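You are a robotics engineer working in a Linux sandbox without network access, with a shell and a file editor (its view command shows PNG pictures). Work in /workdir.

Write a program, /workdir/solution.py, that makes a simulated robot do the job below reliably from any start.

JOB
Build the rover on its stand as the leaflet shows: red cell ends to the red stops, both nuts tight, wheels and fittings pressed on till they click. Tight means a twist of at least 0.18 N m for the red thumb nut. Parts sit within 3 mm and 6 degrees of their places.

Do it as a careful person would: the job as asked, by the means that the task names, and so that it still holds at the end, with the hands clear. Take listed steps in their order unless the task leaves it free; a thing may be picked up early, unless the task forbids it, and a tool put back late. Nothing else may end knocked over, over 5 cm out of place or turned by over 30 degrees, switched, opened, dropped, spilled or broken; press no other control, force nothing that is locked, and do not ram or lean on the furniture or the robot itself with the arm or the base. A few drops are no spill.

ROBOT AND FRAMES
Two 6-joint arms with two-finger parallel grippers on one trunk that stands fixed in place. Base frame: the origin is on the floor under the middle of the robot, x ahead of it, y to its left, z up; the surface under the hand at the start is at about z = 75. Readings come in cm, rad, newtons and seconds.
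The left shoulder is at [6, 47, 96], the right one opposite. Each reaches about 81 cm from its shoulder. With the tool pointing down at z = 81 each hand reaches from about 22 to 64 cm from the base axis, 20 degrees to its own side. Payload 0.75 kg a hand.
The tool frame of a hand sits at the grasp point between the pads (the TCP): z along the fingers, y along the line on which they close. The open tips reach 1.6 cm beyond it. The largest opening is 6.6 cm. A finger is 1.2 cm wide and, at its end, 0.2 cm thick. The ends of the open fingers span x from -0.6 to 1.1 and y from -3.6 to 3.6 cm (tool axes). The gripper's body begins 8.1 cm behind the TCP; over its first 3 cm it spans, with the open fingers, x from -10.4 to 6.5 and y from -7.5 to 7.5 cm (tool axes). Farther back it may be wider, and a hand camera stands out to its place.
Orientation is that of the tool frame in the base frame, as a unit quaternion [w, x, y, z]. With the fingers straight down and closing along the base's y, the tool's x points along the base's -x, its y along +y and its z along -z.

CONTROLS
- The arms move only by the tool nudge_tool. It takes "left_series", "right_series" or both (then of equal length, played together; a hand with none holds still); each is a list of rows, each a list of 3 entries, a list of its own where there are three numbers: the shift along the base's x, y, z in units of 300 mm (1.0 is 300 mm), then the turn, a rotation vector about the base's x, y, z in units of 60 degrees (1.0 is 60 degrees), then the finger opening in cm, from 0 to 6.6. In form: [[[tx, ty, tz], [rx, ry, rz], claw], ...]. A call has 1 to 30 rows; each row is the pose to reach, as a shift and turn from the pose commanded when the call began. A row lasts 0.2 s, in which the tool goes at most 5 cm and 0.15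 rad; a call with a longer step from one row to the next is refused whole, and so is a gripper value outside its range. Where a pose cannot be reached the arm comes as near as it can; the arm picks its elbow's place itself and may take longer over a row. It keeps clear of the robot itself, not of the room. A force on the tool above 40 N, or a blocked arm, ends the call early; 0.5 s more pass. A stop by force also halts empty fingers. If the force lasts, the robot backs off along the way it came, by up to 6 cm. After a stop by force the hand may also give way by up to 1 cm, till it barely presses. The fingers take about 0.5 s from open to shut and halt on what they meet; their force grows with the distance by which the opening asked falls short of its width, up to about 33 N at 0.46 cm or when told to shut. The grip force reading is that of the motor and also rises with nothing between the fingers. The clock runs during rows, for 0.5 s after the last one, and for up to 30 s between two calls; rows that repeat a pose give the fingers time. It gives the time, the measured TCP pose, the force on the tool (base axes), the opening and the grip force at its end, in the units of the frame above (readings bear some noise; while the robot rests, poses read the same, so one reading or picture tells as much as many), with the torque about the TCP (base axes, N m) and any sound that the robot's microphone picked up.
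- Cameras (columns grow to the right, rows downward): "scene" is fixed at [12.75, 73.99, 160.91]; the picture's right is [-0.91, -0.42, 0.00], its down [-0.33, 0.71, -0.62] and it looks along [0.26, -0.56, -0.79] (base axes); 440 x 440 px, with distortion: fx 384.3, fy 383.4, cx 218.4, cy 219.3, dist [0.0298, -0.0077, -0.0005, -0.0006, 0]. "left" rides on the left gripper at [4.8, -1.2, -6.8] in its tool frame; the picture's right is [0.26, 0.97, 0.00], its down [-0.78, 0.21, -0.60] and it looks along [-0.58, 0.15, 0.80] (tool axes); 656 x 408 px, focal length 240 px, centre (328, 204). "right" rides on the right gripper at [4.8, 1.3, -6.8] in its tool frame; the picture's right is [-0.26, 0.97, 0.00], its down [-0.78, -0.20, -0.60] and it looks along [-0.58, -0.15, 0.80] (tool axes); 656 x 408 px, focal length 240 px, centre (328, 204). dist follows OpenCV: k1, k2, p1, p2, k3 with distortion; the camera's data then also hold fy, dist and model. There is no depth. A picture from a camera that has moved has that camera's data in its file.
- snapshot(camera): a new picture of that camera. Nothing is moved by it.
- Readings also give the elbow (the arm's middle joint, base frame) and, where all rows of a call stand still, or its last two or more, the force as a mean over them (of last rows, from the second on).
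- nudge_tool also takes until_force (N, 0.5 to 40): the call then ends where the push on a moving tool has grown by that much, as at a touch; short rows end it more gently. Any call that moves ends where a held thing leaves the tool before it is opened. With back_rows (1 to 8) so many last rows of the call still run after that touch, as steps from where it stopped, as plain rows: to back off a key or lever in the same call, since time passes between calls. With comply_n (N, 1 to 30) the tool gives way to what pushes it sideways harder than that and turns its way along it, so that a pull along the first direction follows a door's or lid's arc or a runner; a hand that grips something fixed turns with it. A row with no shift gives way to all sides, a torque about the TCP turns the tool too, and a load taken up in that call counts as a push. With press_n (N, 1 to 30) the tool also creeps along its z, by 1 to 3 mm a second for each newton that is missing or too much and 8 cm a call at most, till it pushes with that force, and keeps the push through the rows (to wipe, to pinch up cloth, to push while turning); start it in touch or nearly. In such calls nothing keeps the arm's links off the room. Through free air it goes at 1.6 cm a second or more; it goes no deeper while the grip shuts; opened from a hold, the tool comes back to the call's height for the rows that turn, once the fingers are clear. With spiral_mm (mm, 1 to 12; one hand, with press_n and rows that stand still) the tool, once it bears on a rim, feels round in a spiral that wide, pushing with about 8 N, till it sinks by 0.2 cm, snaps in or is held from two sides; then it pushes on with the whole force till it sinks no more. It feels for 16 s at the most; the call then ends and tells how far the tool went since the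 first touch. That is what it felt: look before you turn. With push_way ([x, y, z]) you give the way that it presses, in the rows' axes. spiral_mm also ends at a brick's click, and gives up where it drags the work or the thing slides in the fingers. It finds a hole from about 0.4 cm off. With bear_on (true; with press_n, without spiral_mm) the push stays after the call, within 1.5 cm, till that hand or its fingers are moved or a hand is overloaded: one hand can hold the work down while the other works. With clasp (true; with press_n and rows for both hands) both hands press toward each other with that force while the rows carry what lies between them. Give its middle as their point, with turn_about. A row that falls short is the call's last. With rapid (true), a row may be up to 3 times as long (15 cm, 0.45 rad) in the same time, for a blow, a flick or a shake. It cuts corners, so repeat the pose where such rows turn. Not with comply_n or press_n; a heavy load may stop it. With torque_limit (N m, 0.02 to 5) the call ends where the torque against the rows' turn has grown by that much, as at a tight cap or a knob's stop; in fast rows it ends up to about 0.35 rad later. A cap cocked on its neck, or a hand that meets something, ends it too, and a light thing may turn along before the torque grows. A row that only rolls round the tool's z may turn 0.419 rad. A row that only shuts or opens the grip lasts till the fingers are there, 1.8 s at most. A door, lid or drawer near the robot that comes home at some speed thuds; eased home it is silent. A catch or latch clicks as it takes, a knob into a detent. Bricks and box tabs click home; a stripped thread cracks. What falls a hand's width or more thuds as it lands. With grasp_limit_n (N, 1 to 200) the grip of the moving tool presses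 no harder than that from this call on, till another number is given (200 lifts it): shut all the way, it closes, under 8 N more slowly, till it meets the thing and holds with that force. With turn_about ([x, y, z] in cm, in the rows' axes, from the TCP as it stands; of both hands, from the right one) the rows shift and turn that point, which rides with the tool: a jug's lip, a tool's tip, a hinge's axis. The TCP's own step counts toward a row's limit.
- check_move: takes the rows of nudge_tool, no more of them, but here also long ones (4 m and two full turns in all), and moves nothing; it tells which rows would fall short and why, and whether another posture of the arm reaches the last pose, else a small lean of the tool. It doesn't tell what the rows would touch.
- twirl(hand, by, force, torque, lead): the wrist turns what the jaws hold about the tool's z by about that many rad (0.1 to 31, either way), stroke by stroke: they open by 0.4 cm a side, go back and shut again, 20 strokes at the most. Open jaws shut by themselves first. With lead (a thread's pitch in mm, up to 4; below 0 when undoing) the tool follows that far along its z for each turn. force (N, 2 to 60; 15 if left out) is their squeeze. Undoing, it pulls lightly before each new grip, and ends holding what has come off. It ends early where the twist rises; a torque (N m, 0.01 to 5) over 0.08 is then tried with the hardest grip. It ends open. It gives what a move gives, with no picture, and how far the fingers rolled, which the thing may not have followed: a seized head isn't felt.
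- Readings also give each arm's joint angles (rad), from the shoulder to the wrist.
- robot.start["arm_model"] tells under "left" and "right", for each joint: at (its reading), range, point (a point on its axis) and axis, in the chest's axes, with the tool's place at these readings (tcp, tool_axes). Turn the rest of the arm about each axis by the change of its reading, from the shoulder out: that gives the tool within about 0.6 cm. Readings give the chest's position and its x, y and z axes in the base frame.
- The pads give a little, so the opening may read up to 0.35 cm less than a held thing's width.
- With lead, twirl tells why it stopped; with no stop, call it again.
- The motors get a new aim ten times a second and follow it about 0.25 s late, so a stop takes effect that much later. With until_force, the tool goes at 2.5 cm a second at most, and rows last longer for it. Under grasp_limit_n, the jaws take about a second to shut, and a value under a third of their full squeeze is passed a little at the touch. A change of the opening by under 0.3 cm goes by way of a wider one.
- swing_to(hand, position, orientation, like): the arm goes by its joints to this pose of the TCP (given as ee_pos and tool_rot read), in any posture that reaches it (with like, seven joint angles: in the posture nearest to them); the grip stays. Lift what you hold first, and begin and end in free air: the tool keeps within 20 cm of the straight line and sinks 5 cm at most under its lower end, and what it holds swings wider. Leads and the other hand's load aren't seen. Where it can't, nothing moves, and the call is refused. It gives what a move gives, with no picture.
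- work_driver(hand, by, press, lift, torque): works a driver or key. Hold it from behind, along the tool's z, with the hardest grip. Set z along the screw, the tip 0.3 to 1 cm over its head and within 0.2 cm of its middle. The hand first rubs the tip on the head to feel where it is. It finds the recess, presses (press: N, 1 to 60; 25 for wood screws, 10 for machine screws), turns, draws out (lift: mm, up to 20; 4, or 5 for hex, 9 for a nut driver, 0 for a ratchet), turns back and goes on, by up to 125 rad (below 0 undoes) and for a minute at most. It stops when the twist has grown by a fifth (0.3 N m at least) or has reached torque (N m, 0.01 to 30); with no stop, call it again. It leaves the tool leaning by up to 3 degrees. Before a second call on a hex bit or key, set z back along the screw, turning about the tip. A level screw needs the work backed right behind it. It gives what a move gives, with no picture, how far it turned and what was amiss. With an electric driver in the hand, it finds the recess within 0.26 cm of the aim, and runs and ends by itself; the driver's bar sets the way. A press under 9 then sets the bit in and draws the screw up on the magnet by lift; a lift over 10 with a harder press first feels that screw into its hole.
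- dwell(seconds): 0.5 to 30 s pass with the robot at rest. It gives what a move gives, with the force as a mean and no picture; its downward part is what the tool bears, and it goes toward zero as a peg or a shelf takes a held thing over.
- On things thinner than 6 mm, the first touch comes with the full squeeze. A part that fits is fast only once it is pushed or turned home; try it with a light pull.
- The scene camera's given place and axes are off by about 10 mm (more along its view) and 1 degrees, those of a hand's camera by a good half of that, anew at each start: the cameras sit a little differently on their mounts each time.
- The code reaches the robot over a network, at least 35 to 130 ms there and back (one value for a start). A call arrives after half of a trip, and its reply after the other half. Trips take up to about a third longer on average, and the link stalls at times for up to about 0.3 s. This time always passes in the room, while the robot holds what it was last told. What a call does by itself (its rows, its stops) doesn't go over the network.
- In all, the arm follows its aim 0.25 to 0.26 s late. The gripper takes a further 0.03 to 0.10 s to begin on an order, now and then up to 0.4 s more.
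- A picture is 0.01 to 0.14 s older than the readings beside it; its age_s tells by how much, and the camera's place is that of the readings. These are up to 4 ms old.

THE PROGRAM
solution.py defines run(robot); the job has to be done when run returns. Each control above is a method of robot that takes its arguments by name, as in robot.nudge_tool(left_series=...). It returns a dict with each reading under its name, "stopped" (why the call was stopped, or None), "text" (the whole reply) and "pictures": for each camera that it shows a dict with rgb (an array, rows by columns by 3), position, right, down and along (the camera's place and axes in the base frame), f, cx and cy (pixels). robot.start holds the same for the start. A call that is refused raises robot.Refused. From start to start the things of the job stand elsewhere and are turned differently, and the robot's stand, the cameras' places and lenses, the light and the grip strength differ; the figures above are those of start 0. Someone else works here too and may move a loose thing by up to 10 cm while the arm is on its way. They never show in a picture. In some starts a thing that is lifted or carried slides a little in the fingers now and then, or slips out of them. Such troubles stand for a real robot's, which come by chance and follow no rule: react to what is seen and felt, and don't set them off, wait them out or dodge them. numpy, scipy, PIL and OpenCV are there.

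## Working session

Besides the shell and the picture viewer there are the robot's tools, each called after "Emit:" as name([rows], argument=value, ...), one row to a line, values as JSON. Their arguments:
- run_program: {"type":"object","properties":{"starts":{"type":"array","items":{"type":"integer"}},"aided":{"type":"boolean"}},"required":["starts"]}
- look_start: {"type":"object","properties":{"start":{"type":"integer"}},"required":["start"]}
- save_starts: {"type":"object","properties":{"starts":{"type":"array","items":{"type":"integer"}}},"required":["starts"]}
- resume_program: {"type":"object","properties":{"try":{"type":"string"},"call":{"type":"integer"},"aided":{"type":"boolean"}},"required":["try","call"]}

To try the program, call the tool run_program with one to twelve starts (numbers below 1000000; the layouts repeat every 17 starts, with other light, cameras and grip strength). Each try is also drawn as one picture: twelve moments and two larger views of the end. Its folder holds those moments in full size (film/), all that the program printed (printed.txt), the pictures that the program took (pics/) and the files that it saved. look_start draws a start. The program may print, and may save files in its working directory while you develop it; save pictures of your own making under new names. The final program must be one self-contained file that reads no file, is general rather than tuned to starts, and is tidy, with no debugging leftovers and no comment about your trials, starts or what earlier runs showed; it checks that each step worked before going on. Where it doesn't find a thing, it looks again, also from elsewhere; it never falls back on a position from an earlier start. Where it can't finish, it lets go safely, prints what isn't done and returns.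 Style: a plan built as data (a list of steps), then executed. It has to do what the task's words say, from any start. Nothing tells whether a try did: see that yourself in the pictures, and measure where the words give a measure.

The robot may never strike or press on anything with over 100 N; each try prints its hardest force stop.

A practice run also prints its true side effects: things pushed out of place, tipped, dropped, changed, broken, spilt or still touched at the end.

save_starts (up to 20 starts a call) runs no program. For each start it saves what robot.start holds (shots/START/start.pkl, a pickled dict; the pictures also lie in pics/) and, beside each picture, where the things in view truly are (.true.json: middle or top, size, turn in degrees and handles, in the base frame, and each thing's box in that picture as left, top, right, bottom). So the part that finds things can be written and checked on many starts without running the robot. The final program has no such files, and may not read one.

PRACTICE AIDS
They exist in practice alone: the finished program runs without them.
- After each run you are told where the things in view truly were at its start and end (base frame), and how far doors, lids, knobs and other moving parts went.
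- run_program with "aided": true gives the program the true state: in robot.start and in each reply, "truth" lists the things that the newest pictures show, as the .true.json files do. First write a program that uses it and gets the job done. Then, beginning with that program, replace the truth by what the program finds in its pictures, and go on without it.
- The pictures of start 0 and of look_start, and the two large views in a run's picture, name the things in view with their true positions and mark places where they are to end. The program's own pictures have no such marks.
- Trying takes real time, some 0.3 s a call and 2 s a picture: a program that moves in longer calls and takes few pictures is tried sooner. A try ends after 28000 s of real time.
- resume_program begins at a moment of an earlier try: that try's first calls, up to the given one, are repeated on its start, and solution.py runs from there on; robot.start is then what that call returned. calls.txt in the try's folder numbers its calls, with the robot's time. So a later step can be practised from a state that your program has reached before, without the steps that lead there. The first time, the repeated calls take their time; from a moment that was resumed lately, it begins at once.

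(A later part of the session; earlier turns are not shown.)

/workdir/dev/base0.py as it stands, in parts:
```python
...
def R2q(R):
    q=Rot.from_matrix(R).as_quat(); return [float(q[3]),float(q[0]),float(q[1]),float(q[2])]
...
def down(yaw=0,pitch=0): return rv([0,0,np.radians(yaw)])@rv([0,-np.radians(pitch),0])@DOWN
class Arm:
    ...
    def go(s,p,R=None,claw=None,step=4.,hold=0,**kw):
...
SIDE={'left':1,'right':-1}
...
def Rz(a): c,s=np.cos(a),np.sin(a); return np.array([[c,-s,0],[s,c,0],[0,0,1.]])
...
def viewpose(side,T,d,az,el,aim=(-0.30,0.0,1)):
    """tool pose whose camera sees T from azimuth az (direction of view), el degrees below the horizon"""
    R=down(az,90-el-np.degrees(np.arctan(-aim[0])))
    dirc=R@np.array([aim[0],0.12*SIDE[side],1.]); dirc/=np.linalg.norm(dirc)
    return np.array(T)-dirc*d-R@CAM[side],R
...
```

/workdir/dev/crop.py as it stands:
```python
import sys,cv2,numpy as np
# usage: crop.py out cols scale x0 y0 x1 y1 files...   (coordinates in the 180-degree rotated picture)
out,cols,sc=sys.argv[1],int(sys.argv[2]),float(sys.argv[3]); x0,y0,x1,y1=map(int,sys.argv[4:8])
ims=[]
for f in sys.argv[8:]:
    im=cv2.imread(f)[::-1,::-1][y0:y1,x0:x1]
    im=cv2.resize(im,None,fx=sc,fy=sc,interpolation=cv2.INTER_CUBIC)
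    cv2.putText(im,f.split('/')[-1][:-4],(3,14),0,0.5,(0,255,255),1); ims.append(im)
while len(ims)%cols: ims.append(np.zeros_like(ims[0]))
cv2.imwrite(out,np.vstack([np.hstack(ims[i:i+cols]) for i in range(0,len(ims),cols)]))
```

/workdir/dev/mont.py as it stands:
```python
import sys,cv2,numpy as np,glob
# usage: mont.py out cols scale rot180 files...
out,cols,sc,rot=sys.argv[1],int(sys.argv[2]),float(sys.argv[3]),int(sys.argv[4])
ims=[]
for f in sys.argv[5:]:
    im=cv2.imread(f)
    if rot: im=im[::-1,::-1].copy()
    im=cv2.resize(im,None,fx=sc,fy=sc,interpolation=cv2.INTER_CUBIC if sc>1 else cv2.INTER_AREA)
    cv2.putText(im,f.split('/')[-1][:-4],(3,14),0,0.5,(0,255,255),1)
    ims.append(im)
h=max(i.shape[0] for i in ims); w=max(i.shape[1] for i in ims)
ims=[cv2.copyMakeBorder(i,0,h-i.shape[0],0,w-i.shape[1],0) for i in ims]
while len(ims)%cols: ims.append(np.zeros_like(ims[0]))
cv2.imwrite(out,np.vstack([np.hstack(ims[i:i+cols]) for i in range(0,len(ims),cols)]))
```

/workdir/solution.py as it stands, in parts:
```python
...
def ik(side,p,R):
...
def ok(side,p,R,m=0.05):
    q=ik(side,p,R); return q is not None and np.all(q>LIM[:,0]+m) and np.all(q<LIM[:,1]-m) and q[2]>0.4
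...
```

```bash
cd /workdir
cat dev/base0.py > solution.py; cat >> solution.py <<'EOF'
def run(robot):
    A={s:Arm(robot,s) for s in SIDE}; log=[]
    def snap(side,name):
        s=robot.snapshot(camera=side); log.append((name,side,A[side].last,s['pictures'][side]))
    def swing(side,p,R):
        a=A[side]; a.last=robot.swing_to(hand=side,position=list(map(float,p)),orientation=R2q(R)); a.pc=np.array(p,float); a.Rc=R
    swing('right',[30,-45,104],down(15,0))
    for x,y in [(34,0),(34,35),(34,68),(50,66),(50,40),(47,14)]:
        swing('left',[x,y,102],down(-15,-12 if x<40 else 0)); snap('left','survey')
    swing('left',[30,50,104],down(-15,0))
    for x,y in [(34,-12),(48,-14),(40,-30)]:
        swing('right',[x,y,102],down(15,-12 if x<40 else 0)); snap('right','survey')
    swing('right',[30,-45,104],down(15,0))
    pickle.dump(log,open('log.pkl','wb'))
    k=int(round(robot.start['pictures']['scene']['f']*10))
    if k not in (4184,5593): return
    for side in SIDE:
        swing(side,[55,60*SIDE[side] if side=='right' else 50,100],down(0,-10))
        for g in (6.6,5,3.5,2,1,0):
            A[side].go(A[side].pc,claw=g,hold=4); snap(side,'fingers')
        A[side].go(A[side].pc,claw=6.6,hold=4)
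    # the right hand held level, seen by the left camera
    Rr=down(90,90)
    swing('right',[38,0,100],Rr)
    for roll in (0,45,90,135,180,-45,-90,-135):
        try:
            swing('right',[38,0,100],Rr@Rz(np.radians(roll)))
        except robot.Refused as e: print(e); continue
        if roll==0: swing('left',*viewpose('left',[38,-3,100],19,-60,60))
        snap('left','other'); log[-1]=log[-1][:2]+(A['right'].last,)+log[-1][3:]
    pickle.dump(log,open('log.pkl','wb'))
EOF
```

```text
(no output)
```

Emit:
run_program(starts=[0,1,2,3,5,6,7,8,9,10,11,12])

```text
start 0: the program crashed; ended at 2 s after 2 calls; force stops 0; side effects: none; picture: runs/008_start0/film.png
truly, at the start (base frame, cm): build stand middle [53.2, 13.3, 76.8], turned -72.0 degrees; orange chassis middle [47.2, 56.1, 77.4], turned -87.0 degrees; blue deck middle [49.5, 39.5, 77.7], turned 96.0 degrees; gear motor middle [48.1, -0.7, 76.6], turned -173.0 degrees; gear motor middle [48.1, -9.9, 76.6], turned -173.0 degrees; gear motor middle [42.7, -0.7, 76.6], turned -173.0 degrees; gear motor middle [42.7, -9.9, 76.6], turned -173.0 degrees; teal cell middle [48.1, -18.9, 76.3], turned -161.0 degrees; teal cell middle [42.7, -18.9, 76.3], turned -161.0 degrees; rover wheel middle [55.1, 0.8, 78.4], turned -104.0 degrees; rover wheel middle [55.1, -5.9, 78.4], turned -104.0 degrees; rover wheel middle [55.1, -12.6, 78.4], turned -104.0 degrees; rover wheel middle [55.1, -19.3, 78.4], turned -104.0 degrees; red thumb nut middle [28.7, 31.0, 75.8], turned 156.0 degrees; red thumb nut middle [30.5, 19.4, 75.8], turned 34.0 degrees; white bumper middle [32.8, 55.4, 76.7], turned -87.0 degrees
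truly, at the end (base frame, cm): build stand middle [53.2, 13.3, 76.8], turned -72.0 degrees; orange chassis middle [47.2, 56.1, 77.4], turned -87.0 degrees; blue deck middle [49.5, 39.5, 77.7], turned 96.0 degrees; gear motor middle [48.1, -0.7, 76.6], turned -173.0 degrees; gear motor middle [48.1, -9.9, 76.6], turned -173.0 degrees; gear motor middle [42.7, -0.7, 76.6], turned -173.0 degrees; gear motor middle [42.7, -9.9, 76.6], turned -173.0 degrees; teal cell middle [48.1, -18.9, 76.3], turned -161.0 degrees; teal cell middle [42.7, -18.9, 76.3], turned -161.0 degrees; rover wheel middle [55.1, 0.8, 78.4], turned -104.0 degrees; rover wheel middle [55.1, -5.9, 78.4], turned -104.0 degrees; rover wheel middle [55.1, -12.6, 78.4], turned -104.0 degrees; rover wheel middle [55.1, -19.3, 78.4], turned -104.0 degrees; red thumb nut middle [28.7, 31.0, 75.8], turned 156.0 degrees; red thumb nut middle [30.5, 19.4, 75.8], turned 34.0 degrees; white bumper middle [32.8, 55.4, 76.7], turned -87.0 degrees
Traceback (most recent call last):
  File "solution.py", line 63, in run
    swing('left',[x,y,102],down(-15,-12 if x<40 else 0)); snap('left','survey')
    ~~~~~^^^^^^^^^^^^^^^^^^^^^^^^^^^^^^^^^^^^^^^^^^^^^^^
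  File "solution.py", line 60, in swing
    a=A[side]; a.last=robot.swing_to(hand=side,position=list(map(float,p)),orientation=R2q(R)); a.pc=np.array(p,float); a.Rc=R
                      ~~~~~~~~~~~~~~^^^^^^^^^^^^^^^^^^^^^^^^^^^^^^^^^^^^^^^^^^^^^^^^^^^^^^^^^^
Refused: it found no way there; nothing moved

start 1: the program crashed; ended at 2 s after 2 calls; force stops 0; side effects: none; picture: runs/008_start1/film.png
truly, at the start (base frame, cm): build stand middle [54.9, 25.7, 76.8], turned 94.0 degrees; orange chassis middle [52.8, 69.8, 77.4], turned -91.0 degrees; blue deck middle [53.4, 56.0, 77.7], turned -91.0 degrees; gear motor middle [53.1, 9.3, 76.6], turned -173.0 degrees; gear motor middle [53.1, 0.1, 76.6], turned -173.0 degrees; gear motor middle [47.7, 9.3, 76.6], turned -173.0 degrees; gear motor middle [47.7, 0.1, 76.6], turned -173.0 degrees; teal cell middle [53.1, -8.9, 76.3], turned -161.0 degrees; teal cell middle [47.7, -8.9, 76.3], turned -161.0 degrees; rover wheel middle [60.1, 10.8, 78.4], turned -104.0 degrees; rover wheel middle [60.1, 4.1, 78.4], turned -104.0 degrees; rover wheel middle [60.1, -2.6, 78.4], turned -104.0 degrees; rover wheel middle [60.1, -9.3, 78.4], turned -104.0 degrees; red thumb nut middle [52.8, 43.2, 75.8], turned 157.0 degrees; red thumb nut middle [48.2, 37.3, 75.8], turned 66.0 degrees; white bumper middle [48.2, 79.5, 76.4], turned -18.0 degrees
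truly, at the end (base frame, cm): build stand middle [54.9, 25.7, 76.8], turned 94.0 degrees; orange chassis middle [52.8, 69.8, 77.4], turned -91.0 degrees; blue deck middle [53.4, 56.0, 77.7], turned -91.0 degrees; gear motor middle [53.1, 9.3, 76.6], turned -173.0 degrees; gear motor middle [53.1, 0.1, 76.6], turned -173.0 degrees; gear motor middle [47.7, 9.3, 76.6], turned -173.0 degrees; gear motor middle [47.7, 0.1, 76.6], turned -173.0 degrees; teal cell middle [53.1, -8.9, 76.3], turned -161.0 degrees; teal cell middle [47.7, -8.9, 76.3], turned -161.0 degrees; rover wheel middle [60.1, 10.8, 78.4], turned -104.0 degrees; rover wheel middle [60.1, 4.1, 78.4], turned -104.0 degrees; rover wheel middle [60.1, -2.6, 78.4], turned -104.0 degrees; rover wheel middle [60.1, -9.3, 78.4], turned -104.0 degrees; red thumb nut middle [52.8, 43.2, 75.8], turned 157.0 degrees; red thumb nut middle [48.2, 37.3, 75.8], turned 66.0 degrees; white bumper middle [48.2, 79.5, 76.4], turned -18.0 degrees
Traceback (most recent call last):
  File "solution.py", line 63, in run
    swing('left',[x,y,102],down(-15,-12 if x<40 else 0)); snap('left','survey')
    ~~~~~^^^^^^^^^^^^^^^^^^^^^^^^^^^^^^^^^^^^^^^^^^^^^^^
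  File "solution.py", line 60, in swing
    a=A[side]; a.last=robot.swing_to(hand=side,position=list(map(float,p)),orientation=R2q(R)); a.pc=np.array(p,float); a.Rc=R
                      ~~~~~~~~~~~~~~^^^^^^^^^^^^^^^^^^^^^^^^^^^^^^^^^^^^^^^^^^^^^^^^^^^^^^^^^^
Refused: it found no way there; nothing moved

start 2: the program crashed; ended at 2 s after 2 calls; force stops 0; side effects: none; picture: runs/008_start2/film.png
truly, at the start (base frame, cm): build stand middle [47.5, 20.0, 76.8], turned -90.0 degrees; orange chassis middle [47.4, 56.3, 77.4], turned -90.0 degrees; blue deck middle [50.6, 37.6, 77.7], turned -158.0 degrees; gear motor middle [48.1, -0.7, 76.6], turned -172.0 degrees; gear motor middle [48.1, -9.9, 76.6], turned -172.0 degrees; gear motor middle [42.7, -0.7, 76.6], turned -172.0 degrees; gear motor middle [42.7, -9.9, 76.6], turned -172.0 degrees; teal cell middle [48.1, -18.9, 76.3], turned -160.0 degrees; teal cell middle [42.7, -18.9, 76.3], turned -160.0 degrees; rover wheel middle [55.1, 0.8, 78.4], turned -103.0 degrees; rover wheel middle [55.1, -5.9, 78.4], turned -103.0 degrees; rover wheel middle [55.1, -12.6, 78.4], turned -103.0 degrees; rover wheel middle [55.1, -19.3, 78.4], turned -103.0 degrees; red thumb nut middle [28.1, 31.3, 75.8], turned -119.0 degrees; red thumb nut middle [34.9, 13.8, 75.8], turned 72.0 degrees; white bumper middle [32.1, 53.9, 76.7], turned -105.0 degrees
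truly, at the end (base frame, cm): build stand middle [47.5, 20.0, 76.8], turned -90.0 degrees; orange chassis middle [47.4, 56.3, 77.4], turned -90.0 degrees; blue deck middle [50.6, 37.6, 77.7], turned -158.0 degrees; gear motor middle [48.1, -0.7, 76.6], turned -172.0 degrees; gear motor middle [48.1, -9.9, 76.6], turned -172.0 degrees; gear motor middle [42.7, -0.7, 76.6], turned -172.0 degrees; gear motor middle [42.7, -9.9, 76.6], turned -172.0 degrees; teal cell middle [48.1, -18.9, 76.3], turned -160.0 degrees; teal cell middle [42.7, -18.9, 76.3], turned -160.0 degrees; rover wheel middle [55.1, 0.8, 78.4], turned -103.0 degrees; rover wheel middle [55.1, -5.9, 78.4], turned -103.0 degrees; rover wheel middle [55.1, -12.6, 78.4], turned -103.0 degrees; rover wheel middle [55.1, -19.3, 78.4], turned -103.0 degrees; red thumb nut middle [28.1, 31.3, 75.8], turned -119.0 degrees; red thumb nut middle [34.9, 13.8, 75.8], turned 72.0 degrees; white bumper middle [32.1, 53.9, 76.7], turned -105.0 degrees
Traceback (most recent call last):
  File "solution.py", line 63, in run
    swing('left',[x,y,102],down(-15,-12 if x<40 else 0)); snap('left','survey')
    ~~~~~^^^^^^^^^^^^^^^^^^^^^^^^^^^^^^^^^^^^^^^^^^^^^^^
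  File "solution.py", line 60, in swing
    a=A[side]; a.last=robot.swing_to(hand=side,position=list(map(float,p)),orientation=R2q(R)); a.pc=np.array(p,float); a.Rc=R
                      ~~~~~~~~~~~~~~^^^^^^^^^^^^^^^^^^^^^^^^^^^^^^^^^^^^^^^^^^^^^^^^^^^^^^^^^^
Refused: it found no way there; nothing moved

start 3: the program crashed; ended at 2 s after 2 calls; force stops 0; side effects: none; picture: runs/008_start3/film.png
truly, at the start (base frame, cm): build stand middle [47.5, 15.0, 76.8], turned -90.0 degrees; orange chassis middle [47.4, 51.3, 77.4], turned -90.0 degrees; blue deck middle [50.7, 31.1, 77.7], turned -113.0 degrees; gear motor middle [48.1, -5.7, 76.6], turned -173.0 degrees; gear motor middle [48.1, -14.9, 76.6], turned -173.0 degrees; gear motor middle [42.7, -5.7, 76.6], turned -173.0 degrees; gear motor middle [42.7, -14.9, 76.6], turned -173.0 degrees; teal cell middle [48.1, -23.9, 76.3], turned -161.0 degrees; teal cell middle [42.7, -23.9, 76.3], turned -161.0 degrees; rover wheel middle [55.1, -4.2, 78.4], turned -104.0 degrees; rover wheel middle [55.1, -10.9, 78.4], turned -104.0 degrees; rover wheel middle [55.1, -17.6, 78.4], turned -104.0 degrees; rover wheel middle [55.1, -24.3, 78.4], turned -104.0 degrees; red thumb nut middle [29.2, 26.9, 75.8], turned -142.0 degrees; red thumb nut middle [30.6, 3.6, 75.8], turned 70.0 degrees; white bumper middle [33.1, 51.3, 76.7], turned -90.0 degrees
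truly, at the end (base frame, cm): build stand middle [47.5, 15.0, 76.8], turned -90.0 degrees; orange chassis middle [47.4, 51.3, 77.4], turned -90.0 degrees; blue deck middle [50.7, 31.1, 77.7], turned -113.0 degrees; gear motor middle [48.1, -5.7, 76.6], turned -173.0 degrees; gear motor middle [48.1, -14.9, 76.6], turned -173.0 degrees; gear motor middle [42.7, -5.7, 76.6], turned -173.0 degrees; gear motor middle [42.7, -14.9, 76.6], turned -173.0 degrees; teal cell middle [48.1, -23.9, 76.3], turned -161.0 degrees; teal cell middle [42.7, -23.9, 76.3], turned -161.0 degrees; rover wheel middle [55.1, -4.2, 78.4], turned -104.0 degrees; rover wheel middle [55.1, -10.9, 78.4], turned -104.0 degrees; rover wheel middle [55.1, -17.6, 78.4], turned -104.0 degrees; rover wheel middle [55.1, -24.3, 78.4], turned -104.0 degrees; red thumb nut middle [29.2, 26.9, 75.8], turned -142.0 degrees; red thumb nut middle [30.6, 3.6, 75.8], turned 70.0 degrees; white bumper middle [33.1, 51.3, 76.7], turned -90.0 degrees
Traceback (most recent call last):
  File "solution.py", line 63, in run
    swing('left',[x,y,102],down(-15,-12 if x<40 else 0)); snap('left','survey')
    ~~~~~^^^^^^^^^^^^^^^^^^^^^^^^^^^^^^^^^^^^^^^^^^^^^^^
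  File "solution.py", line 60, in swing
    a=A[side]; a.last=robot.swing_to(hand=side,position=list(map(float,p)),orientation=R2q(R)); a.pc=np.array(p,float); a.Rc=R
                      ~~~~~~~~~~~~~~^^^^^^^^^^^^^^^^^^^^^^^^^^^^^^^^^^^^^^^^^^^^^^^^^^^^^^^^^^
Refused: it found no way there; nothing moved

start 5: the program crashed; ended at 2 s after 2 calls; force stops 0; side effects: none; picture: runs/008_start5/film.png
truly, at the start (base frame, cm): build stand middle [51.6, 14.9, 76.8], turned -77.0 degrees; orange chassis middle [52.3, 56.3, 77.4], turned -90.0 degrees; blue deck middle [50.6, 37.4, 77.7], turned 9.0 degrees; gear motor middle [54.5, 0.1, 76.6], turned -174.0 degrees; gear motor middle [54.4, -9.1, 76.6], turned -174.0 degrees; gear motor middle [49.1, 0.2, 76.6], turned -174.0 degrees; gear motor middle [49.0, -9.0, 76.6], turned -174.0 degrees; teal cell middle [54.2, -18.1, 76.3], turned -161.0 degrees; teal cell middle [48.8, -18.0, 76.3], turned -161.0 degrees; rover wheel middle [61.5, 1.5, 78.4], turned -104.0 degrees; rover wheel middle [61.4, -5.2, 78.4], turned -104.0 degrees; rover wheel middle [61.3, -11.9, 78.4], turned -104.0 degrees; rover wheel middle [61.2, -18.6, 78.4], turned -104.0 degrees; red thumb nut middle [38.6, 23.3, 75.8], turned -90.0 degrees; red thumb nut middle [39.4, 9.2, 75.8], turned -174.0 degrees; white bumper middle [31.7, 58.7, 76.4], turned 98.0 degrees
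truly, at the end (base frame, cm): build stand middle [51.6, 14.9, 76.8], turned -77.0 degrees; orange chassis middle [52.3, 56.3, 77.4], turned -90.0 degrees; blue deck middle [50.6, 37.4, 77.7], turned 9.0 degrees; gear motor middle [54.5, 0.1, 76.6], turned -174.0 degrees; gear motor middle [54.4, -9.1, 76.6], turned -174.0 degrees; gear motor middle [49.1, 0.2, 76.6], turned -174.0 degrees; gear motor middle [49.0, -9.0, 76.6], turned -174.0 degrees; teal cell middle [54.2, -18.1, 76.3], turned -161.0 degrees; teal cell middle [48.8, -18.0, 76.3], turned -161.0 degrees; rover wheel middle [61.5, 1.5, 78.4], turned -104.0 degrees; rover wheel middle [61.4, -5.2, 78.4], turned -104.0 degrees; rover wheel middle [61.3, -11.9, 78.4], turned -104.0 degrees; rover wheel middle [61.2, -18.6, 78.4], turned -104.0 degrees; red thumb nut middle [38.6, 23.3, 75.8], turned -90.0 degrees; red thumb nut middle [39.4, 9.2, 75.8], turned -174.0 degrees; white bumper middle [31.7, 58.7, 76.4], turned 98.0 degrees
Traceback (most recent call last):
  File "solution.py", line 63, in run
    swing('left',[x,y,102],down(-15,-12 if x<40 else 0)); snap('left','survey')
    ~~~~~^^^^^^^^^^^^^^^^^^^^^^^^^^^^^^^^^^^^^^^^^^^^^^^
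  File "solution.py", line 60, in swing
    a=A[side]; a.last=robot.swing_to(hand=side,position=list(map(float,p)),orientation=R2q(R)); a.pc=np.array(p,float); a.Rc=R
                      ~~~~~~~~~~~~~~^^^^^^^^^^^^^^^^^^^^^^^^^^^^^^^^^^^^^^^^^^^^^^^^^^^^^^^^^^
Refused: it found no way there; nothing moved

start 6: the program crashed; ended at 2 s after 2 calls; force stops 0; side effects: none; picture: runs/008_start6/film.png
truly, at the start (base frame, cm): build stand middle [54.7, 16.4, 76.8], turned -10.0 degrees; orange chassis middle [47.3, 51.3, 77.4], turned -90.0 degrees; blue deck middle [48.3, 37.5, 77.7], turned -90.0 degrees; gear motor middle [48.1, -5.7, 76.6], turned -174.0 degrees; gear motor middle [48.1, -14.9, 76.6], turned -174.0 degrees; gear motor middle [42.7, -5.7, 76.6], turned -174.0 degrees; gear motor middle [42.7, -14.9, 76.6], turned -174.0 degrees; teal cell middle [48.1, -23.9, 76.3], turned -162.0 degrees; teal cell middle [42.7, -23.9, 76.3], turned -162.0 degrees; rover wheel middle [55.1, -4.2, 78.4], turned -104.0 degrees; rover wheel middle [55.1, -10.9, 78.4], turned -104.0 degrees; rover wheel middle [55.1, -17.6, 78.4], turned -104.0 degrees; rover wheel middle [55.1, -24.3, 78.4], turned -104.0 degrees; red thumb nut middle [27.5, 45.4, 75.8], turned 16.0 degrees; red thumb nut middle [32.2, 16.2, 75.8], turned -160.0 degrees; white bumper middle [45.3, 62.0, 76.4], turned 8.0 degrees
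truly, at the end (base frame, cm): build stand middle [54.7, 16.4, 76.8], turned -10.0 degrees; orange chassis middle [47.3, 51.3, 77.4], turned -90.0 degrees; blue deck middle [48.3, 37.5, 77.7], turned -90.0 degrees; gear motor middle [48.1, -5.7, 76.6], turned -174.0 degrees; gear motor middle [48.1, -14.9, 76.6], turned -174.0 degrees; gear motor middle [42.7, -5.7, 76.6], turned -174.0 degrees; gear motor middle [42.7, -14.9, 76.6], turned -174.0 degrees; teal cell middle [48.1, -23.9, 76.3], turned -162.0 degrees; teal cell middle [42.7, -23.9, 76.3], turned -162.0 degrees; rover wheel middle [55.1, -4.2, 78.4], turned -104.0 degrees; rover wheel middle [55.1, -10.9, 78.4], turned -104.0 degrees; rover wheel middle [55.1, -17.6, 78.4], turned -104.0 degrees; rover wheel middle [55.1, -24.3, 78.4], turned -104.0 degrees; red thumb nut middle [27.5, 45.4, 75.8], turned 16.0 degrees; red thumb nut middle [32.2, 16.2, 75.8], turned -160.0 degrees; white bumper middle [45.3, 62.0, 76.4], turned 8.0 degrees
Traceback (most recent call last):
  File "solution.py", line 63, in run
    swing('left',[x,y,102],down(-15,-12 if x<40 else 0)); snap('left','survey')
    ~~~~~^^^^^^^^^^^^^^^^^^^^^^^^^^^^^^^^^^^^^^^^^^^^^^^
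  File "solution.py", line 60, in swing
    a=A[side]; a.last=robot.swing_to(hand=side,position=list(map(float,p)),orientation=R2q(R)); a.pc=np.array(p,float); a.Rc=R
                      ~~~~~~~~~~~~~~^^^^^^^^^^^^^^^^^^^^^^^^^^^^^^^^^^^^^^^^^^^^^^^^^^^^^^^^^^
Refused: it found no way there; nothing moved

start 7: the program crashed; ended at 2 s after 2 calls; force stops 0; side effects: none; picture: runs/008_start7/film.png
truly, at the start (base frame, cm): build stand middle [33.5, 30.8, 76.8], turned 178.0 degrees; orange chassis middle [47.3, 66.3, 77.4], turned -90.0 degrees; blue deck middle [47.7, 46.5, 77.7], turned 98.0 degrees; gear motor middle [48.1, 9.3, 76.6], turned -174.0 degrees; gear motor middle [48.1, 0.1, 76.6], turned -174.0 degrees; gear motor middle [42.7, 9.3, 76.6], turned -174.0 degrees; gear motor middle [42.7, 0.1, 76.6], turned -174.0 degrees; teal cell middle [48.1, -8.9, 76.3], turned -161.0 degrees; teal cell middle [42.7, -8.9, 76.3], turned -161.0 degrees; rover wheel middle [55.1, 10.8, 78.4], turned -104.0 degrees; rover wheel middle [55.1, 4.1, 78.4], turned -104.0 degrees; rover wheel middle [55.1, -2.6, 78.4], turned -104.0 degrees; rover wheel middle [55.1, -9.3, 78.4], turned -104.0 degrees; red thumb nut middle [28.1, 75.8, 75.8], turned -164.0 degrees; red thumb nut middle [27.2, 57.0, 75.8], turned 170.0 degrees; white bumper middle [35.4, 58.2, 76.7], turned -166.0 degrees
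truly, at the end (base frame, cm): build stand middle [33.5, 30.8, 76.8], turned 178.0 degrees; orange chassis middle [47.3, 66.3, 77.4], turned -90.0 degrees; blue deck middle [47.7, 46.5, 77.7], turned 98.0 degrees; gear motor middle [48.1, 9.3, 76.6], turned -174.0 degrees; gear motor middle [48.1, 0.1, 76.6], turned -174.0 degrees; gear motor middle [42.7, 9.3, 76.6], turned -174.0 degrees; gear motor middle [42.7, 0.1, 76.6], turned -174.0 degrees; teal cell middle [48.1, -8.9, 76.3], turned -161.0 degrees; teal cell middle [42.7, -8.9, 76.3], turned -161.0 degrees; rover wheel middle [55.1, 10.8, 78.4], turned -104.0 degrees; rover wheel middle [55.1, 4.1, 78.4], turned -104.0 degrees; rover wheel middle [55.1, -2.6, 78.4], turned -104.0 degrees; rover wheel middle [55.1, -9.3, 78.4], turned -104.0 degrees; red thumb nut middle [28.1, 75.8, 75.8], turned -164.0 degrees; red thumb nut middle [27.2, 57.0, 75.8], turned 170.0 degrees; white bumper middle [35.4, 58.2, 76.7], turned -166.0 degrees
Traceback (most recent call last):
  File "solution.py", line 63, in run
    swing('left',[x,y,102],down(-15,-12 if x<40 else 0)); snap('left','survey')
    ~~~~~^^^^^^^^^^^^^^^^^^^^^^^^^^^^^^^^^^^^^^^^^^^^^^^
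  File "solution.py", line 60, in swing
    a=A[side]; a.last=robot.swing_to(hand=side,position=list(map(float,p)),orientation=R2q(R)); a.pc=np.array(p,float); a.Rc=R
                      ~~~~~~~~~~~~~~^^^^^^^^^^^^^^^^^^^^^^^^^^^^^^^^^^^^^^^^^^^^^^^^^^^^^^^^^^
Refused: it found no way there; nothing moved

start 8: the program crashed; ended at 2 s after 2 calls; force stops 0; side effects: none; picture: runs/008_start8/film.png
truly, at the start (base frame, cm): build stand middle [34.0, 31.2, 76.8], turned 9.0 degrees; orange chassis middle [45.8, 66.7, 77.4], turned -78.0 degrees; blue deck middle [53.5, 43.3, 77.4], turned 2.0 degrees; gear motor middle [48.1, 9.3, 76.6], turned -173.0 degrees; gear motor middle [48.1, 0.1, 76.6], turned -173.0 degrees; gear motor middle [42.7, 9.3, 76.6], turned -173.0 degrees; gear motor middle [42.7, 0.1, 76.6], turned -173.0 degrees; teal cell middle [48.1, -8.9, 76.3], turned -159.0 degrees; teal cell middle [42.7, -8.9, 76.3], turned -159.0 degrees; rover wheel middle [55.1, 10.8, 78.4], turned -102.0 degrees; rover wheel middle [55.1, 4.1, 78.4], turned -102.0 degrees; rover wheel middle [55.1, -2.6, 78.4], turned -102.0 degrees; rover wheel middle [55.1, -9.3, 78.4], turned -102.0 degrees; red thumb nut middle [30.2, 74.4, 75.8], turned -86.0 degrees; red thumb nut middle [28.1, 50.0, 75.8], turned 39.0 degrees; white bumper middle [31.8, 63.7, 76.7], turned -78.0 degrees
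truly, at the end (base frame, cm): build stand middle [34.0, 31.2, 76.8], turned 9.0 degrees; orange chassis middle [45.8, 66.7, 77.4], turned -78.0 degrees; blue deck middle [53.5, 43.3, 77.4], turned 2.0 degrees; gear motor middle [48.1, 9.3, 76.6], turned -173.0 degrees; gear motor middle [48.1, 0.1, 76.6], turned -173.0 degrees; gear motor middle [42.7, 9.3, 76.6], turned -173.0 degrees; gear motor middle [42.7, 0.1, 76.6], turned -173.0 degrees; teal cell middle [48.1, -8.9, 76.3], turned -159.0 degrees; teal cell middle [42.7, -8.9, 76.3], turned -159.0 degrees; rover wheel middle [55.1, 10.8, 78.4], turned -102.0 degrees; rover wheel middle [55.1, 4.1, 78.4], turned -102.0 degrees; rover wheel middle [55.1, -2.6, 78.4], turned -102.0 degrees; rover wheel middle [55.1, -9.3, 78.4], turned -102.0 degrees; red thumb nut middle [30.2, 74.4, 75.8], turned -86.0 degrees; red thumb nut middle [28.1, 50.0, 75.8], turned 39.0 degrees; white bumper middle [31.8, 63.7, 76.7], turned -78.0 degrees
Traceback (most recent call last):
  File "solution.py", line 63, in run
    swing('left',[x,y,102],down(-15,-12 if x<40 else 0)); snap('left','survey')
    ~~~~~^^^^^^^^^^^^^^^^^^^^^^^^^^^^^^^^^^^^^^^^^^^^^^^
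  File "solution.py", line 60, in swing
    a=A[side]; a.last=robot.swing_to(hand=side,position=list(map(float,p)),orientation=R2q(R)); a.pc=np.array(p,float); a.Rc=R
                      ~~~~~~~~~~~~~~^^^^^^^^^^^^^^^^^^^^^^^^^^^^^^^^^^^^^^^^^^^^^^^^^^^^^^^^^^
Refused: it found no way there; nothing moved

start 9: the program crashed; ended at 2 s after 2 calls; force stops 0; side effects: none; picture: runs/008_start9/film.png
truly, at the start (base frame, cm): build stand middle [52.5, 15.0, 76.8], turned -90.0 degrees; orange chassis middle [52.3, 51.3, 77.4], turned -90.0 degrees; blue deck middle [54.6, 33.5, 77.7], turned -122.0 degrees; gear motor middle [53.1, -5.7, 76.6], turned -173.0 degrees; gear motor middle [53.1, -14.9, 76.6], turned -173.0 degrees; gear motor middle [47.7, -5.7, 76.6], turned -173.0 degrees; gear motor middle [47.7, -14.9, 76.6], turned -173.0 degrees; teal cell middle [53.1, -23.9, 76.3], turned -161.0 degrees; teal cell middle [47.7, -23.9, 76.3], turned -161.0 degrees; rover wheel middle [60.1, -4.2, 78.4], turned -104.0 degrees; rover wheel middle [60.1, -10.9, 78.4], turned -104.0 degrees; rover wheel middle [60.1, -17.6, 78.4], turned -104.0 degrees; rover wheel middle [60.1, -24.3, 78.4], turned -104.0 degrees; red thumb nut middle [35.5, 15.1, 75.8], turned 73.0 degrees; red thumb nut middle [33.0, 56.6, 75.8], turned -50.0 degrees; white bumper middle [31.9, 41.0, 76.4], turned 76.0 degrees
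truly, at the end (base frame, cm): build stand middle [52.5, 15.0, 76.8], turned -90.0 degrees; orange chassis middle [52.3, 51.3, 77.4], turned -90.0 degrees; blue deck middle [54.6, 33.5, 77.7], turned -122.0 degrees; gear motor middle [53.1, -5.7, 76.6], turned -173.0 degrees; gear motor middle [53.1, -14.9, 76.6], turned -173.0 degrees; gear motor middle [47.7, -5.7, 76.6], turned -173.0 degrees; gear motor middle [47.7, -14.9, 76.6], turned -173.0 degrees; teal cell middle [53.1, -23.9, 76.3], turned -161.0 degrees; teal cell middle [47.7, -23.9, 76.3], turned -161.0 degrees; rover wheel middle [60.1, -4.2, 78.4], turned -104.0 degrees; rover wheel middle [60.1, -10.9, 78.4], turned -104.0 degrees; rover wheel middle [60.1, -17.6, 78.4], turned -104.0 degrees; rover wheel middle [60.1, -24.3, 78.4], turned -104.0 degrees; red thumb nut middle [35.5, 15.1, 75.8], turned 73.0 degrees; red thumb nut middle [33.0, 56.6, 75.8], turned -50.0 degrees; white bumper middle [31.9, 41.0, 76.4], turned 76.0 degrees
Traceback (most recent call last):
  File "solution.py", line 63, in run
    swing('left',[x,y,102],down(-15,-12 if x<40 else 0)); snap('left','survey')
    ~~~~~^^^^^^^^^^^^^^^^^^^^^^^^^^^^^^^^^^^^^^^^^^^^^^^
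  File "solution.py", line 60, in swing
    a=A[side]; a.last=robot.swing_to(hand=side,position=list(map(float,p)),orientation=R2q(R)); a.pc=np.array(p,float); a.Rc=R
                      ~~~~~~~~~~~~~~^^^^^^^^^^^^^^^^^^^^^^^^^^^^^^^^^^^^^^^^^^^^^^^^^^^^^^^^^^
Refused: it found no way there; nothing moved

start 10: the program crashed; ended at 2 s after 2 calls; force stops 0; side effects: none; picture: runs/008_start10/film.png
truly, at the start (base frame, cm): build stand middle [40.2, 33.0, 76.8], turned 121.0 degrees; orange chassis middle [47.4, 66.6, 77.4], turned -90.0 degrees; blue deck middle [47.3, 52.4, 77.7], turned 85.0 degrees; gear motor middle [49.9, 10.1, 76.6], turned -178.0 degrees; gear motor middle [49.2, 1.0, 76.6], turned -178.0 degrees; gear motor middle [44.6, 10.6, 76.6], turned -178.0 degrees; gear motor middle [43.8, 1.4, 76.6], turned -178.0 degrees; teal cell middle [48.4, -8.0, 76.3], turned -166.0 degrees; teal cell middle [43.1, -7.5, 76.3], turned -166.0 degrees; rover wheel middle [57.0, 11.0, 78.4], turned -108.0 degrees; rover wheel middle [56.5, 4.4, 78.4], turned -108.0 degrees; rover wheel middle [55.9, -2.3, 78.4], turned -108.0 degrees; rover wheel middle [55.4, -9.0, 78.4], turned -108.0 degrees; red thumb nut middle [28.0, 36.6, 75.8], turned -160.0 degrees; red thumb nut middle [60.5, 37.9, 75.8], turned -76.0 degrees; white bumper middle [26.2, 63.4, 76.4], turned 96.0 degrees
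truly, at the end (base frame, cm): build stand middle [40.2, 33.0, 76.8], turned 121.0 degrees; orange chassis middle [47.4, 66.6, 77.4], turned -90.0 degrees; blue deck middle [47.3, 52.4, 77.7], turned 85.0 degrees; gear motor middle [49.9, 10.1, 76.6], turned -178.0 degrees; gear motor middle [49.2, 1.0, 76.6], turned -178.0 degrees; gear motor middle [44.6, 10.6, 76.6], turned -178.0 degrees; gear motor middle [43.8, 1.4, 76.6], turned -178.0 degrees; teal cell middle [48.4, -8.0, 76.3], turned -166.0 degrees; teal cell middle [43.1, -7.5, 76.3], turned -166.0 degrees; rover wheel middle [57.0, 11.0, 78.4], turned -108.0 degrees; rover wheel middle [56.5, 4.4, 78.4], turned -108.0 degrees; rover wheel middle [55.9, -2.3, 78.4], turned -108.0 degrees; rover wheel middle [55.4, -9.0, 78.4], turned -108.0 degrees; red thumb nut middle [28.0, 36.6, 75.8], turned -160.0 degrees; red thumb nut middle [60.5, 37.9, 75.8], turned -76.0 degrees; white bumper middle [26.2, 63.4, 76.4], turned 96.0 degrees
Traceback (most recent call last):
  File "solution.py", line 63, in run
    swing('left',[x,y,102],down(-15,-12 if x<40 else 0)); snap('left','survey')
    ~~~~~^^^^^^^^^^^^^^^^^^^^^^^^^^^^^^^^^^^^^^^^^^^^^^^
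  File "solution.py", line 60, in swing
    a=A[side]; a.last=robot.swing_to(hand=side,position=list(map(float,p)),orientation=R2q(R)); a.pc=np.array(p,float); a.Rc=R
                      ~~~~~~~~~~~~~~^^^^^^^^^^^^^^^^^^^^^^^^^^^^^^^^^^^^^^^^^^^^^^^^^^^^^^^^^^
Refused: it found no way there; nothing moved

start 11: the program crashed; ended at 2 s after 2 calls; force stops 0; side effects: none; picture: runs/008_start11/film.png
truly, at the start (base frame, cm): build stand middle [46.5, 39.4, 76.8], turned -177.0 degrees; orange chassis middle [47.3, 71.3, 77.4], turned -90.0 degrees; blue deck middle [47.6, 55.4, 77.7], turned -87.0 degrees; gear motor middle [48.1, 14.3, 76.6], turned -174.0 degrees; gear motor middle [48.1, 5.1, 76.6], turned -174.0 degrees; gear motor middle [42.7, 14.3, 76.6], turned -174.0 degrees; gear motor middle [42.7, 5.1, 76.6], turned -174.0 degrees; teal cell middle [48.1, -3.9, 76.3], turned -160.0 degrees; teal cell middle [42.7, -3.9, 76.3], turned -160.0 degrees; rover wheel middle [55.1, 15.8, 78.4], turned -102.0 degrees; rover wheel middle [55.1, 9.1, 78.4], turned -102.0 degrees; rover wheel middle [55.1, 2.4, 78.4], turned -102.0 degrees; rover wheel middle [55.1, -4.3, 78.4], turned -102.0 degrees; red thumb nut middle [37.4, 42.3, 75.8], turned -81.0 degrees; red thumb nut middle [31.8, 34.7, 75.8], turned 170.0 degrees; white bumper middle [26.2, 63.2, 76.4], turned 92.0 degrees
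truly, at the end (base frame, cm): build stand middle [46.5, 39.4, 76.8], turned -177.0 degrees; orange chassis middle [47.3, 71.3, 77.4], turned -90.0 degrees; blue deck middle [47.6, 55.4, 77.7], turned -87.0 degrees; gear motor middle [48.1, 14.3, 76.6], turned -174.0 degrees; gear motor middle [48.1, 5.1, 76.6], turned -174.0 degrees; gear motor middle [42.7, 14.3, 76.6], turned -174.0 degrees; gear motor middle [42.7, 5.1, 76.6], turned -174.0 degrees; teal cell middle [48.1, -3.9, 76.3], turned -160.0 degrees; teal cell middle [42.7, -3.9, 76.3], turned -160.0 degrees; rover wheel middle [55.1, 15.8, 78.4], turned -102.0 degrees; rover wheel middle [55.1, 9.1, 78.4], turned -102.0 degrees; rover wheel middle [55.1, 2.4, 78.4], turned -102.0 degrees; rover wheel middle [55.1, -4.3, 78.4], turned -102.0 degrees; red thumb nut middle [37.4, 42.3, 75.8], turned -81.0 degrees; red thumb nut middle [31.8, 34.7, 75.8], turned 170.0 degrees; white bumper middle [26.2, 63.2, 76.4], turned 92.0 degrees
Traceback (most recent call last):
  File "solution.py", line 63, in run
    swing('left',[x,y,102],down(-15,-12 if x<40 else 0)); snap('left','survey')
    ~~~~~^^^^^^^^^^^^^^^^^^^^^^^^^^^^^^^^^^^^^^^^^^^^^^^
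  File "solution.py", line 60, in swing
    a=A[side]; a.last=robot.swing_to(hand=side,position=list(map(float,p)),orientation=R2q(R)); a.pc=np.array(p,float); a.Rc=R
                      ~~~~~~~~~~~~~~^^^^^^^^^^^^^^^^^^^^^^^^^^^^^^^^^^^^^^^^^^^^^^^^^^^^^^^^^^
Refused: it found no way there; nothing moved

start 12: the program crashed; ended at 2 s after 2 calls; force stops 0; side effects: none; picture: runs/008_start12/film.png
truly, at the start (base frame, cm): build stand middle [53.7, 17.8, 76.8], turned 70.0 degrees; orange chassis middle [47.6, 52.1, 77.4], turned -89.0 degrees; blue deck middle [50.0, 36.1, 77.7], turned -110.0 degrees; gear motor middle [48.1, -5.7, 76.6], turned -173.0 degrees; gear motor middle [48.1, -14.9, 76.6], turned -173.0 degrees; gear motor middle [42.7, -5.7, 76.6], turned -173.0 degrees; gear motor middle [42.7, -14.9, 76.6], turned -173.0 degrees; teal cell middle [48.1, -23.9, 76.3], turned -161.0 degrees; teal cell middle [42.7, -23.9, 76.3], turned -161.0 degrees; rover wheel middle [55.1, -4.2, 78.4], turned -104.0 degrees; rover wheel middle [55.1, -10.9, 78.4], turned -104.0 degrees; rover wheel middle [55.1, -17.6, 78.4], turned -104.0 degrees; rover wheel middle [55.1, -24.3, 78.4], turned -104.0 degrees; red thumb nut middle [27.4, 25.4, 75.8], turned -89.0 degrees; red thumb nut middle [37.1, 24.2, 75.8], turned 52.0 degrees; white bumper middle [33.3, 51.7, 76.7], turned -89.0 degrees
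truly, at the end (base frame, cm): build stand middle [53.7, 17.8, 76.8], turned 70.0 degrees; orange chassis middle [47.6, 52.1, 77.4], turned -89.0 degrees; blue deck middle [50.0, 36.1, 77.7], turned -110.0 degrees; gear motor middle [48.1, -5.7, 76.6], turned -173.0 degrees; gear motor middle [48.1, -14.9, 76.6], turned -173.0 degrees; gear motor middle [42.7, -5.7, 76.6], turned -173.0 degrees; gear motor middle [42.7, -14.9, 76.6], turned -173.0 degrees; teal cell middle [48.1, -23.9, 76.3], turned -161.0 degrees; teal cell middle [42.7, -23.9, 76.3], turned -161.0 degrees; rover wheel middle [55.1, -4.2, 78.4], turned -104.0 degrees; rover wheel middle [55.1, -10.9, 78.4], turned -104.0 degrees; rover wheel middle [55.1, -17.6, 78.4], turned -104.0 degrees; rover wheel middle [55.1, -24.3, 78.4], turned -104.0 degrees; red thumb nut middle [27.4, 25.4, 75.8], turned -89.0 degrees; red thumb nut middle [37.1, 24.2, 75.8], turned 52.0 degrees; white bumper middle [33.3, 51.7, 76.7], turned -89.0 degrees
Traceback (most recent call last):
  File "solution.py", line 63, in run
    swing('left',[x,y,102],down(-15,-12 if x<40 else 0)); snap('left','survey')
    ~~~~~^^^^^^^^^^^^^^^^^^^^^^^^^^^^^^^^^^^^^^^^^^^^^^^
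  File "solution.py", line 60, in swing
    a=A[side]; a.last=robot.swing_to(hand=side,position=list(map(float,p)),orientation=R2q(R)); a.pc=np.array(p,float); a.Rc=R
                      ~~~~~~~~~~~~~~^^^^^^^^^^^^^^^^^^^^^^^^^^^^^^^^^^^^^^^^^^^^^^^^^^^^^^^^^^
Refused: it found no way there; nothing moved
```

```bash
cd /workdir; ls -la --time-style=full-iso runs/008*/log.pkl runs/008*/solution.py | awk '{print $7,$9}' | cut -c1-8,19-
```

```text
18:48:59 runs/008_start0/solution.py
18:49:01 runs/008_start1/solution.py
18:48:06 runs/008_start10/solution.py
18:48:33 runs/008_start11/solution.py
18:48:35 runs/008_start12/solution.py
18:49:01 runs/008_start2/solution.py
18:48:05 runs/008_start3/solution.py
18:48:33 runs/008_start5/solution.py
18:48:34 runs/008_start6/solution.py
18:48:06 runs/008_start7/solution.py
18:48:06 runs/008_start8/solution.py
18:49:01 runs/008_start9/solution.pyls: cannot access 'runs/008*/log.pkl': No such file or directory
```

```bash
cd /workdir
python3 - <<'EOF'
import re
s=open('solution.py').read()
s=s.replace("""for x,y in [(34,0),(34,35),(34,68),(50,66),(50,40),(47,14)]:
        swing('left',[x,y,102],down(-15,-12 if x<40 else 0))""","""for x,y,t in [(33,14,-8),(33,40,-8),(33,68,-8),(48,66,3),(48,40,3),(46,16,6)]:
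        swing('left',[x,y,100],down(-15,t))""")
s=s.replace("""for x,y in [(34,-12),(48,-14),(40,-30)]:
        swing('right',[x,y,102],down(15,-12 if x<40 else 0))""","""for x,y,t in [(33,-14,-8),(46,-15,6)]:
        swing('right',[x,y,100],down(15,t))""")
s=s.replace("[55,60*SIDE[side] if side=='right' else 50,100]","[48,-35 if side=='right' else 50,100]")
s=s.replace("swing('right',[38,0,100],Rr)\n","swing('right',[38,-20,100],down(45,45))\n")
s=s.replace("        a=A[side]; a.last=robot.swing_to","        assert ok(side,p,R),(side,p,ik(side,p,R))\n        a=A[side]; a.last=robot.swing_to")
s=s.replace("except robot.Refused as e: print(e); continue","except Exception as e: print(roll,str(e)[:30]); continue")
open('solution.py','w').write(s)
EOF
cat > dev/dry.py <<'EOF'
import pickle,runpy,sys,os
class R:
    class Refused(Exception): pass
    start=pickle.load(open('/workdir/shots/2/start.pkl','rb'))
    def __getattr__(s,k): return lambda **kw: s.start
os.chdir('/tmp'); runpy.run_path('/workdir/solution.py')['run'](R()); print('dry ok')
EOF
python3 dev/dry.py
```

```text
Traceback (most recent call last):
  File "/workdir/dev/dry.py", line 6, in <module>
    os.chdir('/tmp'); runpy.run_path('/workdir/solution.py')['run'](R()); print('dry ok')
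                      ~~~~~~~~~~~~~~~~~~~~~~~~~~~~~~~~~~~~~~~~~~~~~^^^^^
  File "/workdir/solution.py", line 84, in run
    if roll==0: swing('left',*viewpose('left',[38,-3,100],19,-60,60))
                ~~~~~^^^^^^^^^^^^^^^^^^^^^^^^^^^^^^^^^^^^^^^^^^^^^^^^
  File "/workdir/solution.py", line 60, in swing
    assert ok(side,p,R),(side,p,ik(side,p,R))
           ~~^^^^^^^^^^
AssertionError: ('left', array([ 35.55923989,  -0.71159932, 110.83356238]), None)
```

```bash
cd /workdir; sed -i "s/swing('right',\[38,0,100\],Rr@/swing('right',[38,11,92],Rr@/; s/viewpose('left',\[38,-3,100\],19,-60,60)/viewpose('left',[38,7,92],20,-60,55)/" solution.py; python3 dev/dry.py
```

```text
-45 ('right', [38, 11, 92], array(
dry ok
```

Emit:
run_program(starts=[2])

```text
start 2: the program ran to its end; ended at 67 s after 63 calls; force stops 0; side effects: none; picture: runs/009_start2/film.png
truly, at the start (base frame, cm): build stand middle [47.5, 20.0, 76.8], turned -90.0 degrees; orange chassis middle [47.4, 56.3, 77.4], turned -90.0 degrees; blue deck middle [50.6, 37.6, 77.7], turned -158.0 degrees; gear motor middle [48.1, -0.7, 76.6], turned -172.0 degrees; gear motor middle [48.1, -9.9, 76.6], turned -172.0 degrees; gear motor middle [42.7, -0.7, 76.6], turned -172.0 degrees; gear motor middle [42.7, -9.9, 76.6], turned -172.0 degrees; teal cell middle [48.1, -18.9, 76.3], turned -160.0 degrees; teal cell middle [42.7, -18.9, 76.3], turned -160.0 degrees; rover wheel middle [55.1, 0.8, 78.4], turned -103.0 degrees; rover wheel middle [55.1, -5.9, 78.4], turned -103.0 degrees; rover wheel middle [55.1, -12.6, 78.4], turned -103.0 degrees; rover wheel middle [55.1, -19.3, 78.4], turned -103.0 degrees; red thumb nut middle [28.1, 31.3, 75.8], turned -119.0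 degrees; red thumb nut middle [34.9, 13.8, 75.8], turned 72.0 degrees; white bumper middle [32.1, 53.9, 76.7], turned -105.0 degrees
truly, at the end (base frame, cm): build stand middle [47.5, 20.0, 76.8], turned -90.0 degrees; orange chassis middle [47.4, 56.3, 77.4], turned -90.0 degrees; blue deck middle [50.6, 37.6, 77.7], turned -158.0 degrees; gear motor middle [48.1, -0.7, 76.6], turned -172.0 degrees; gear motor middle [48.1, -9.9, 76.6], turned -172.0 degrees; gear motor middle [42.7, -0.7, 76.6], turned -172.0 degrees; gear motor middle [42.7, -9.9, 76.6], turned -172.0 degrees; teal cell middle [48.1, -18.9, 76.3], turned -160.0 degrees; teal cell middle [42.7, -18.9, 76.3], turned -160.0 degrees; rover wheel middle [55.1, 0.8, 78.4], turned -103.0 degrees; rover wheel middle [55.1, -5.9, 78.4], turned -103.0 degrees; rover wheel middle [55.1, -12.6, 78.4], turned -103.0 degrees; rover wheel middle [55.1, -19.3, 78.4], turned -103.0 degrees; red thumb nut middle [28.1, 31.3, 75.8], turned -119.0 degrees; red thumb nut middle [34.9, 13.8, 75.8], turned 72.0 degrees; white bumper middle [32.1, 53.9, 76.7], turned -105.0 degrees
-45 ('right', [38, 11, 92], array(
```

```bash
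cd /workdir; mkdir -p g; python3 - <<'EOF'
import pickle,cv2
log=pickle.load(open('runs/009_start2/log.pkl','rb'))
for i,(n,side,r,p) in enumerate(log):
    cv2.imwrite(f'g/{i:02d}_{n}.png',p['rgb'][:,:,::-1])
    if n=='fingers': print(i,side,r[side+'_finger_gap'],end='; ')
EOF
python3 dev/crop.py v.png 2 1.1 0 150 656 408 g/*survey*; python3 dev/crop.py v2.png 3 1.3 130 170 530 408 g/*other*
```

```text
8 left 6.61; 9 left 4.98; 10 left 3.49; 11 left 1.99; 12 left 1.03; 13 left 0.0; 14 right 6.61; 15 right 5.0; 16 right 3.51; 17 right 2.01; 18 right 1.01; 19 right 0.01; 
```

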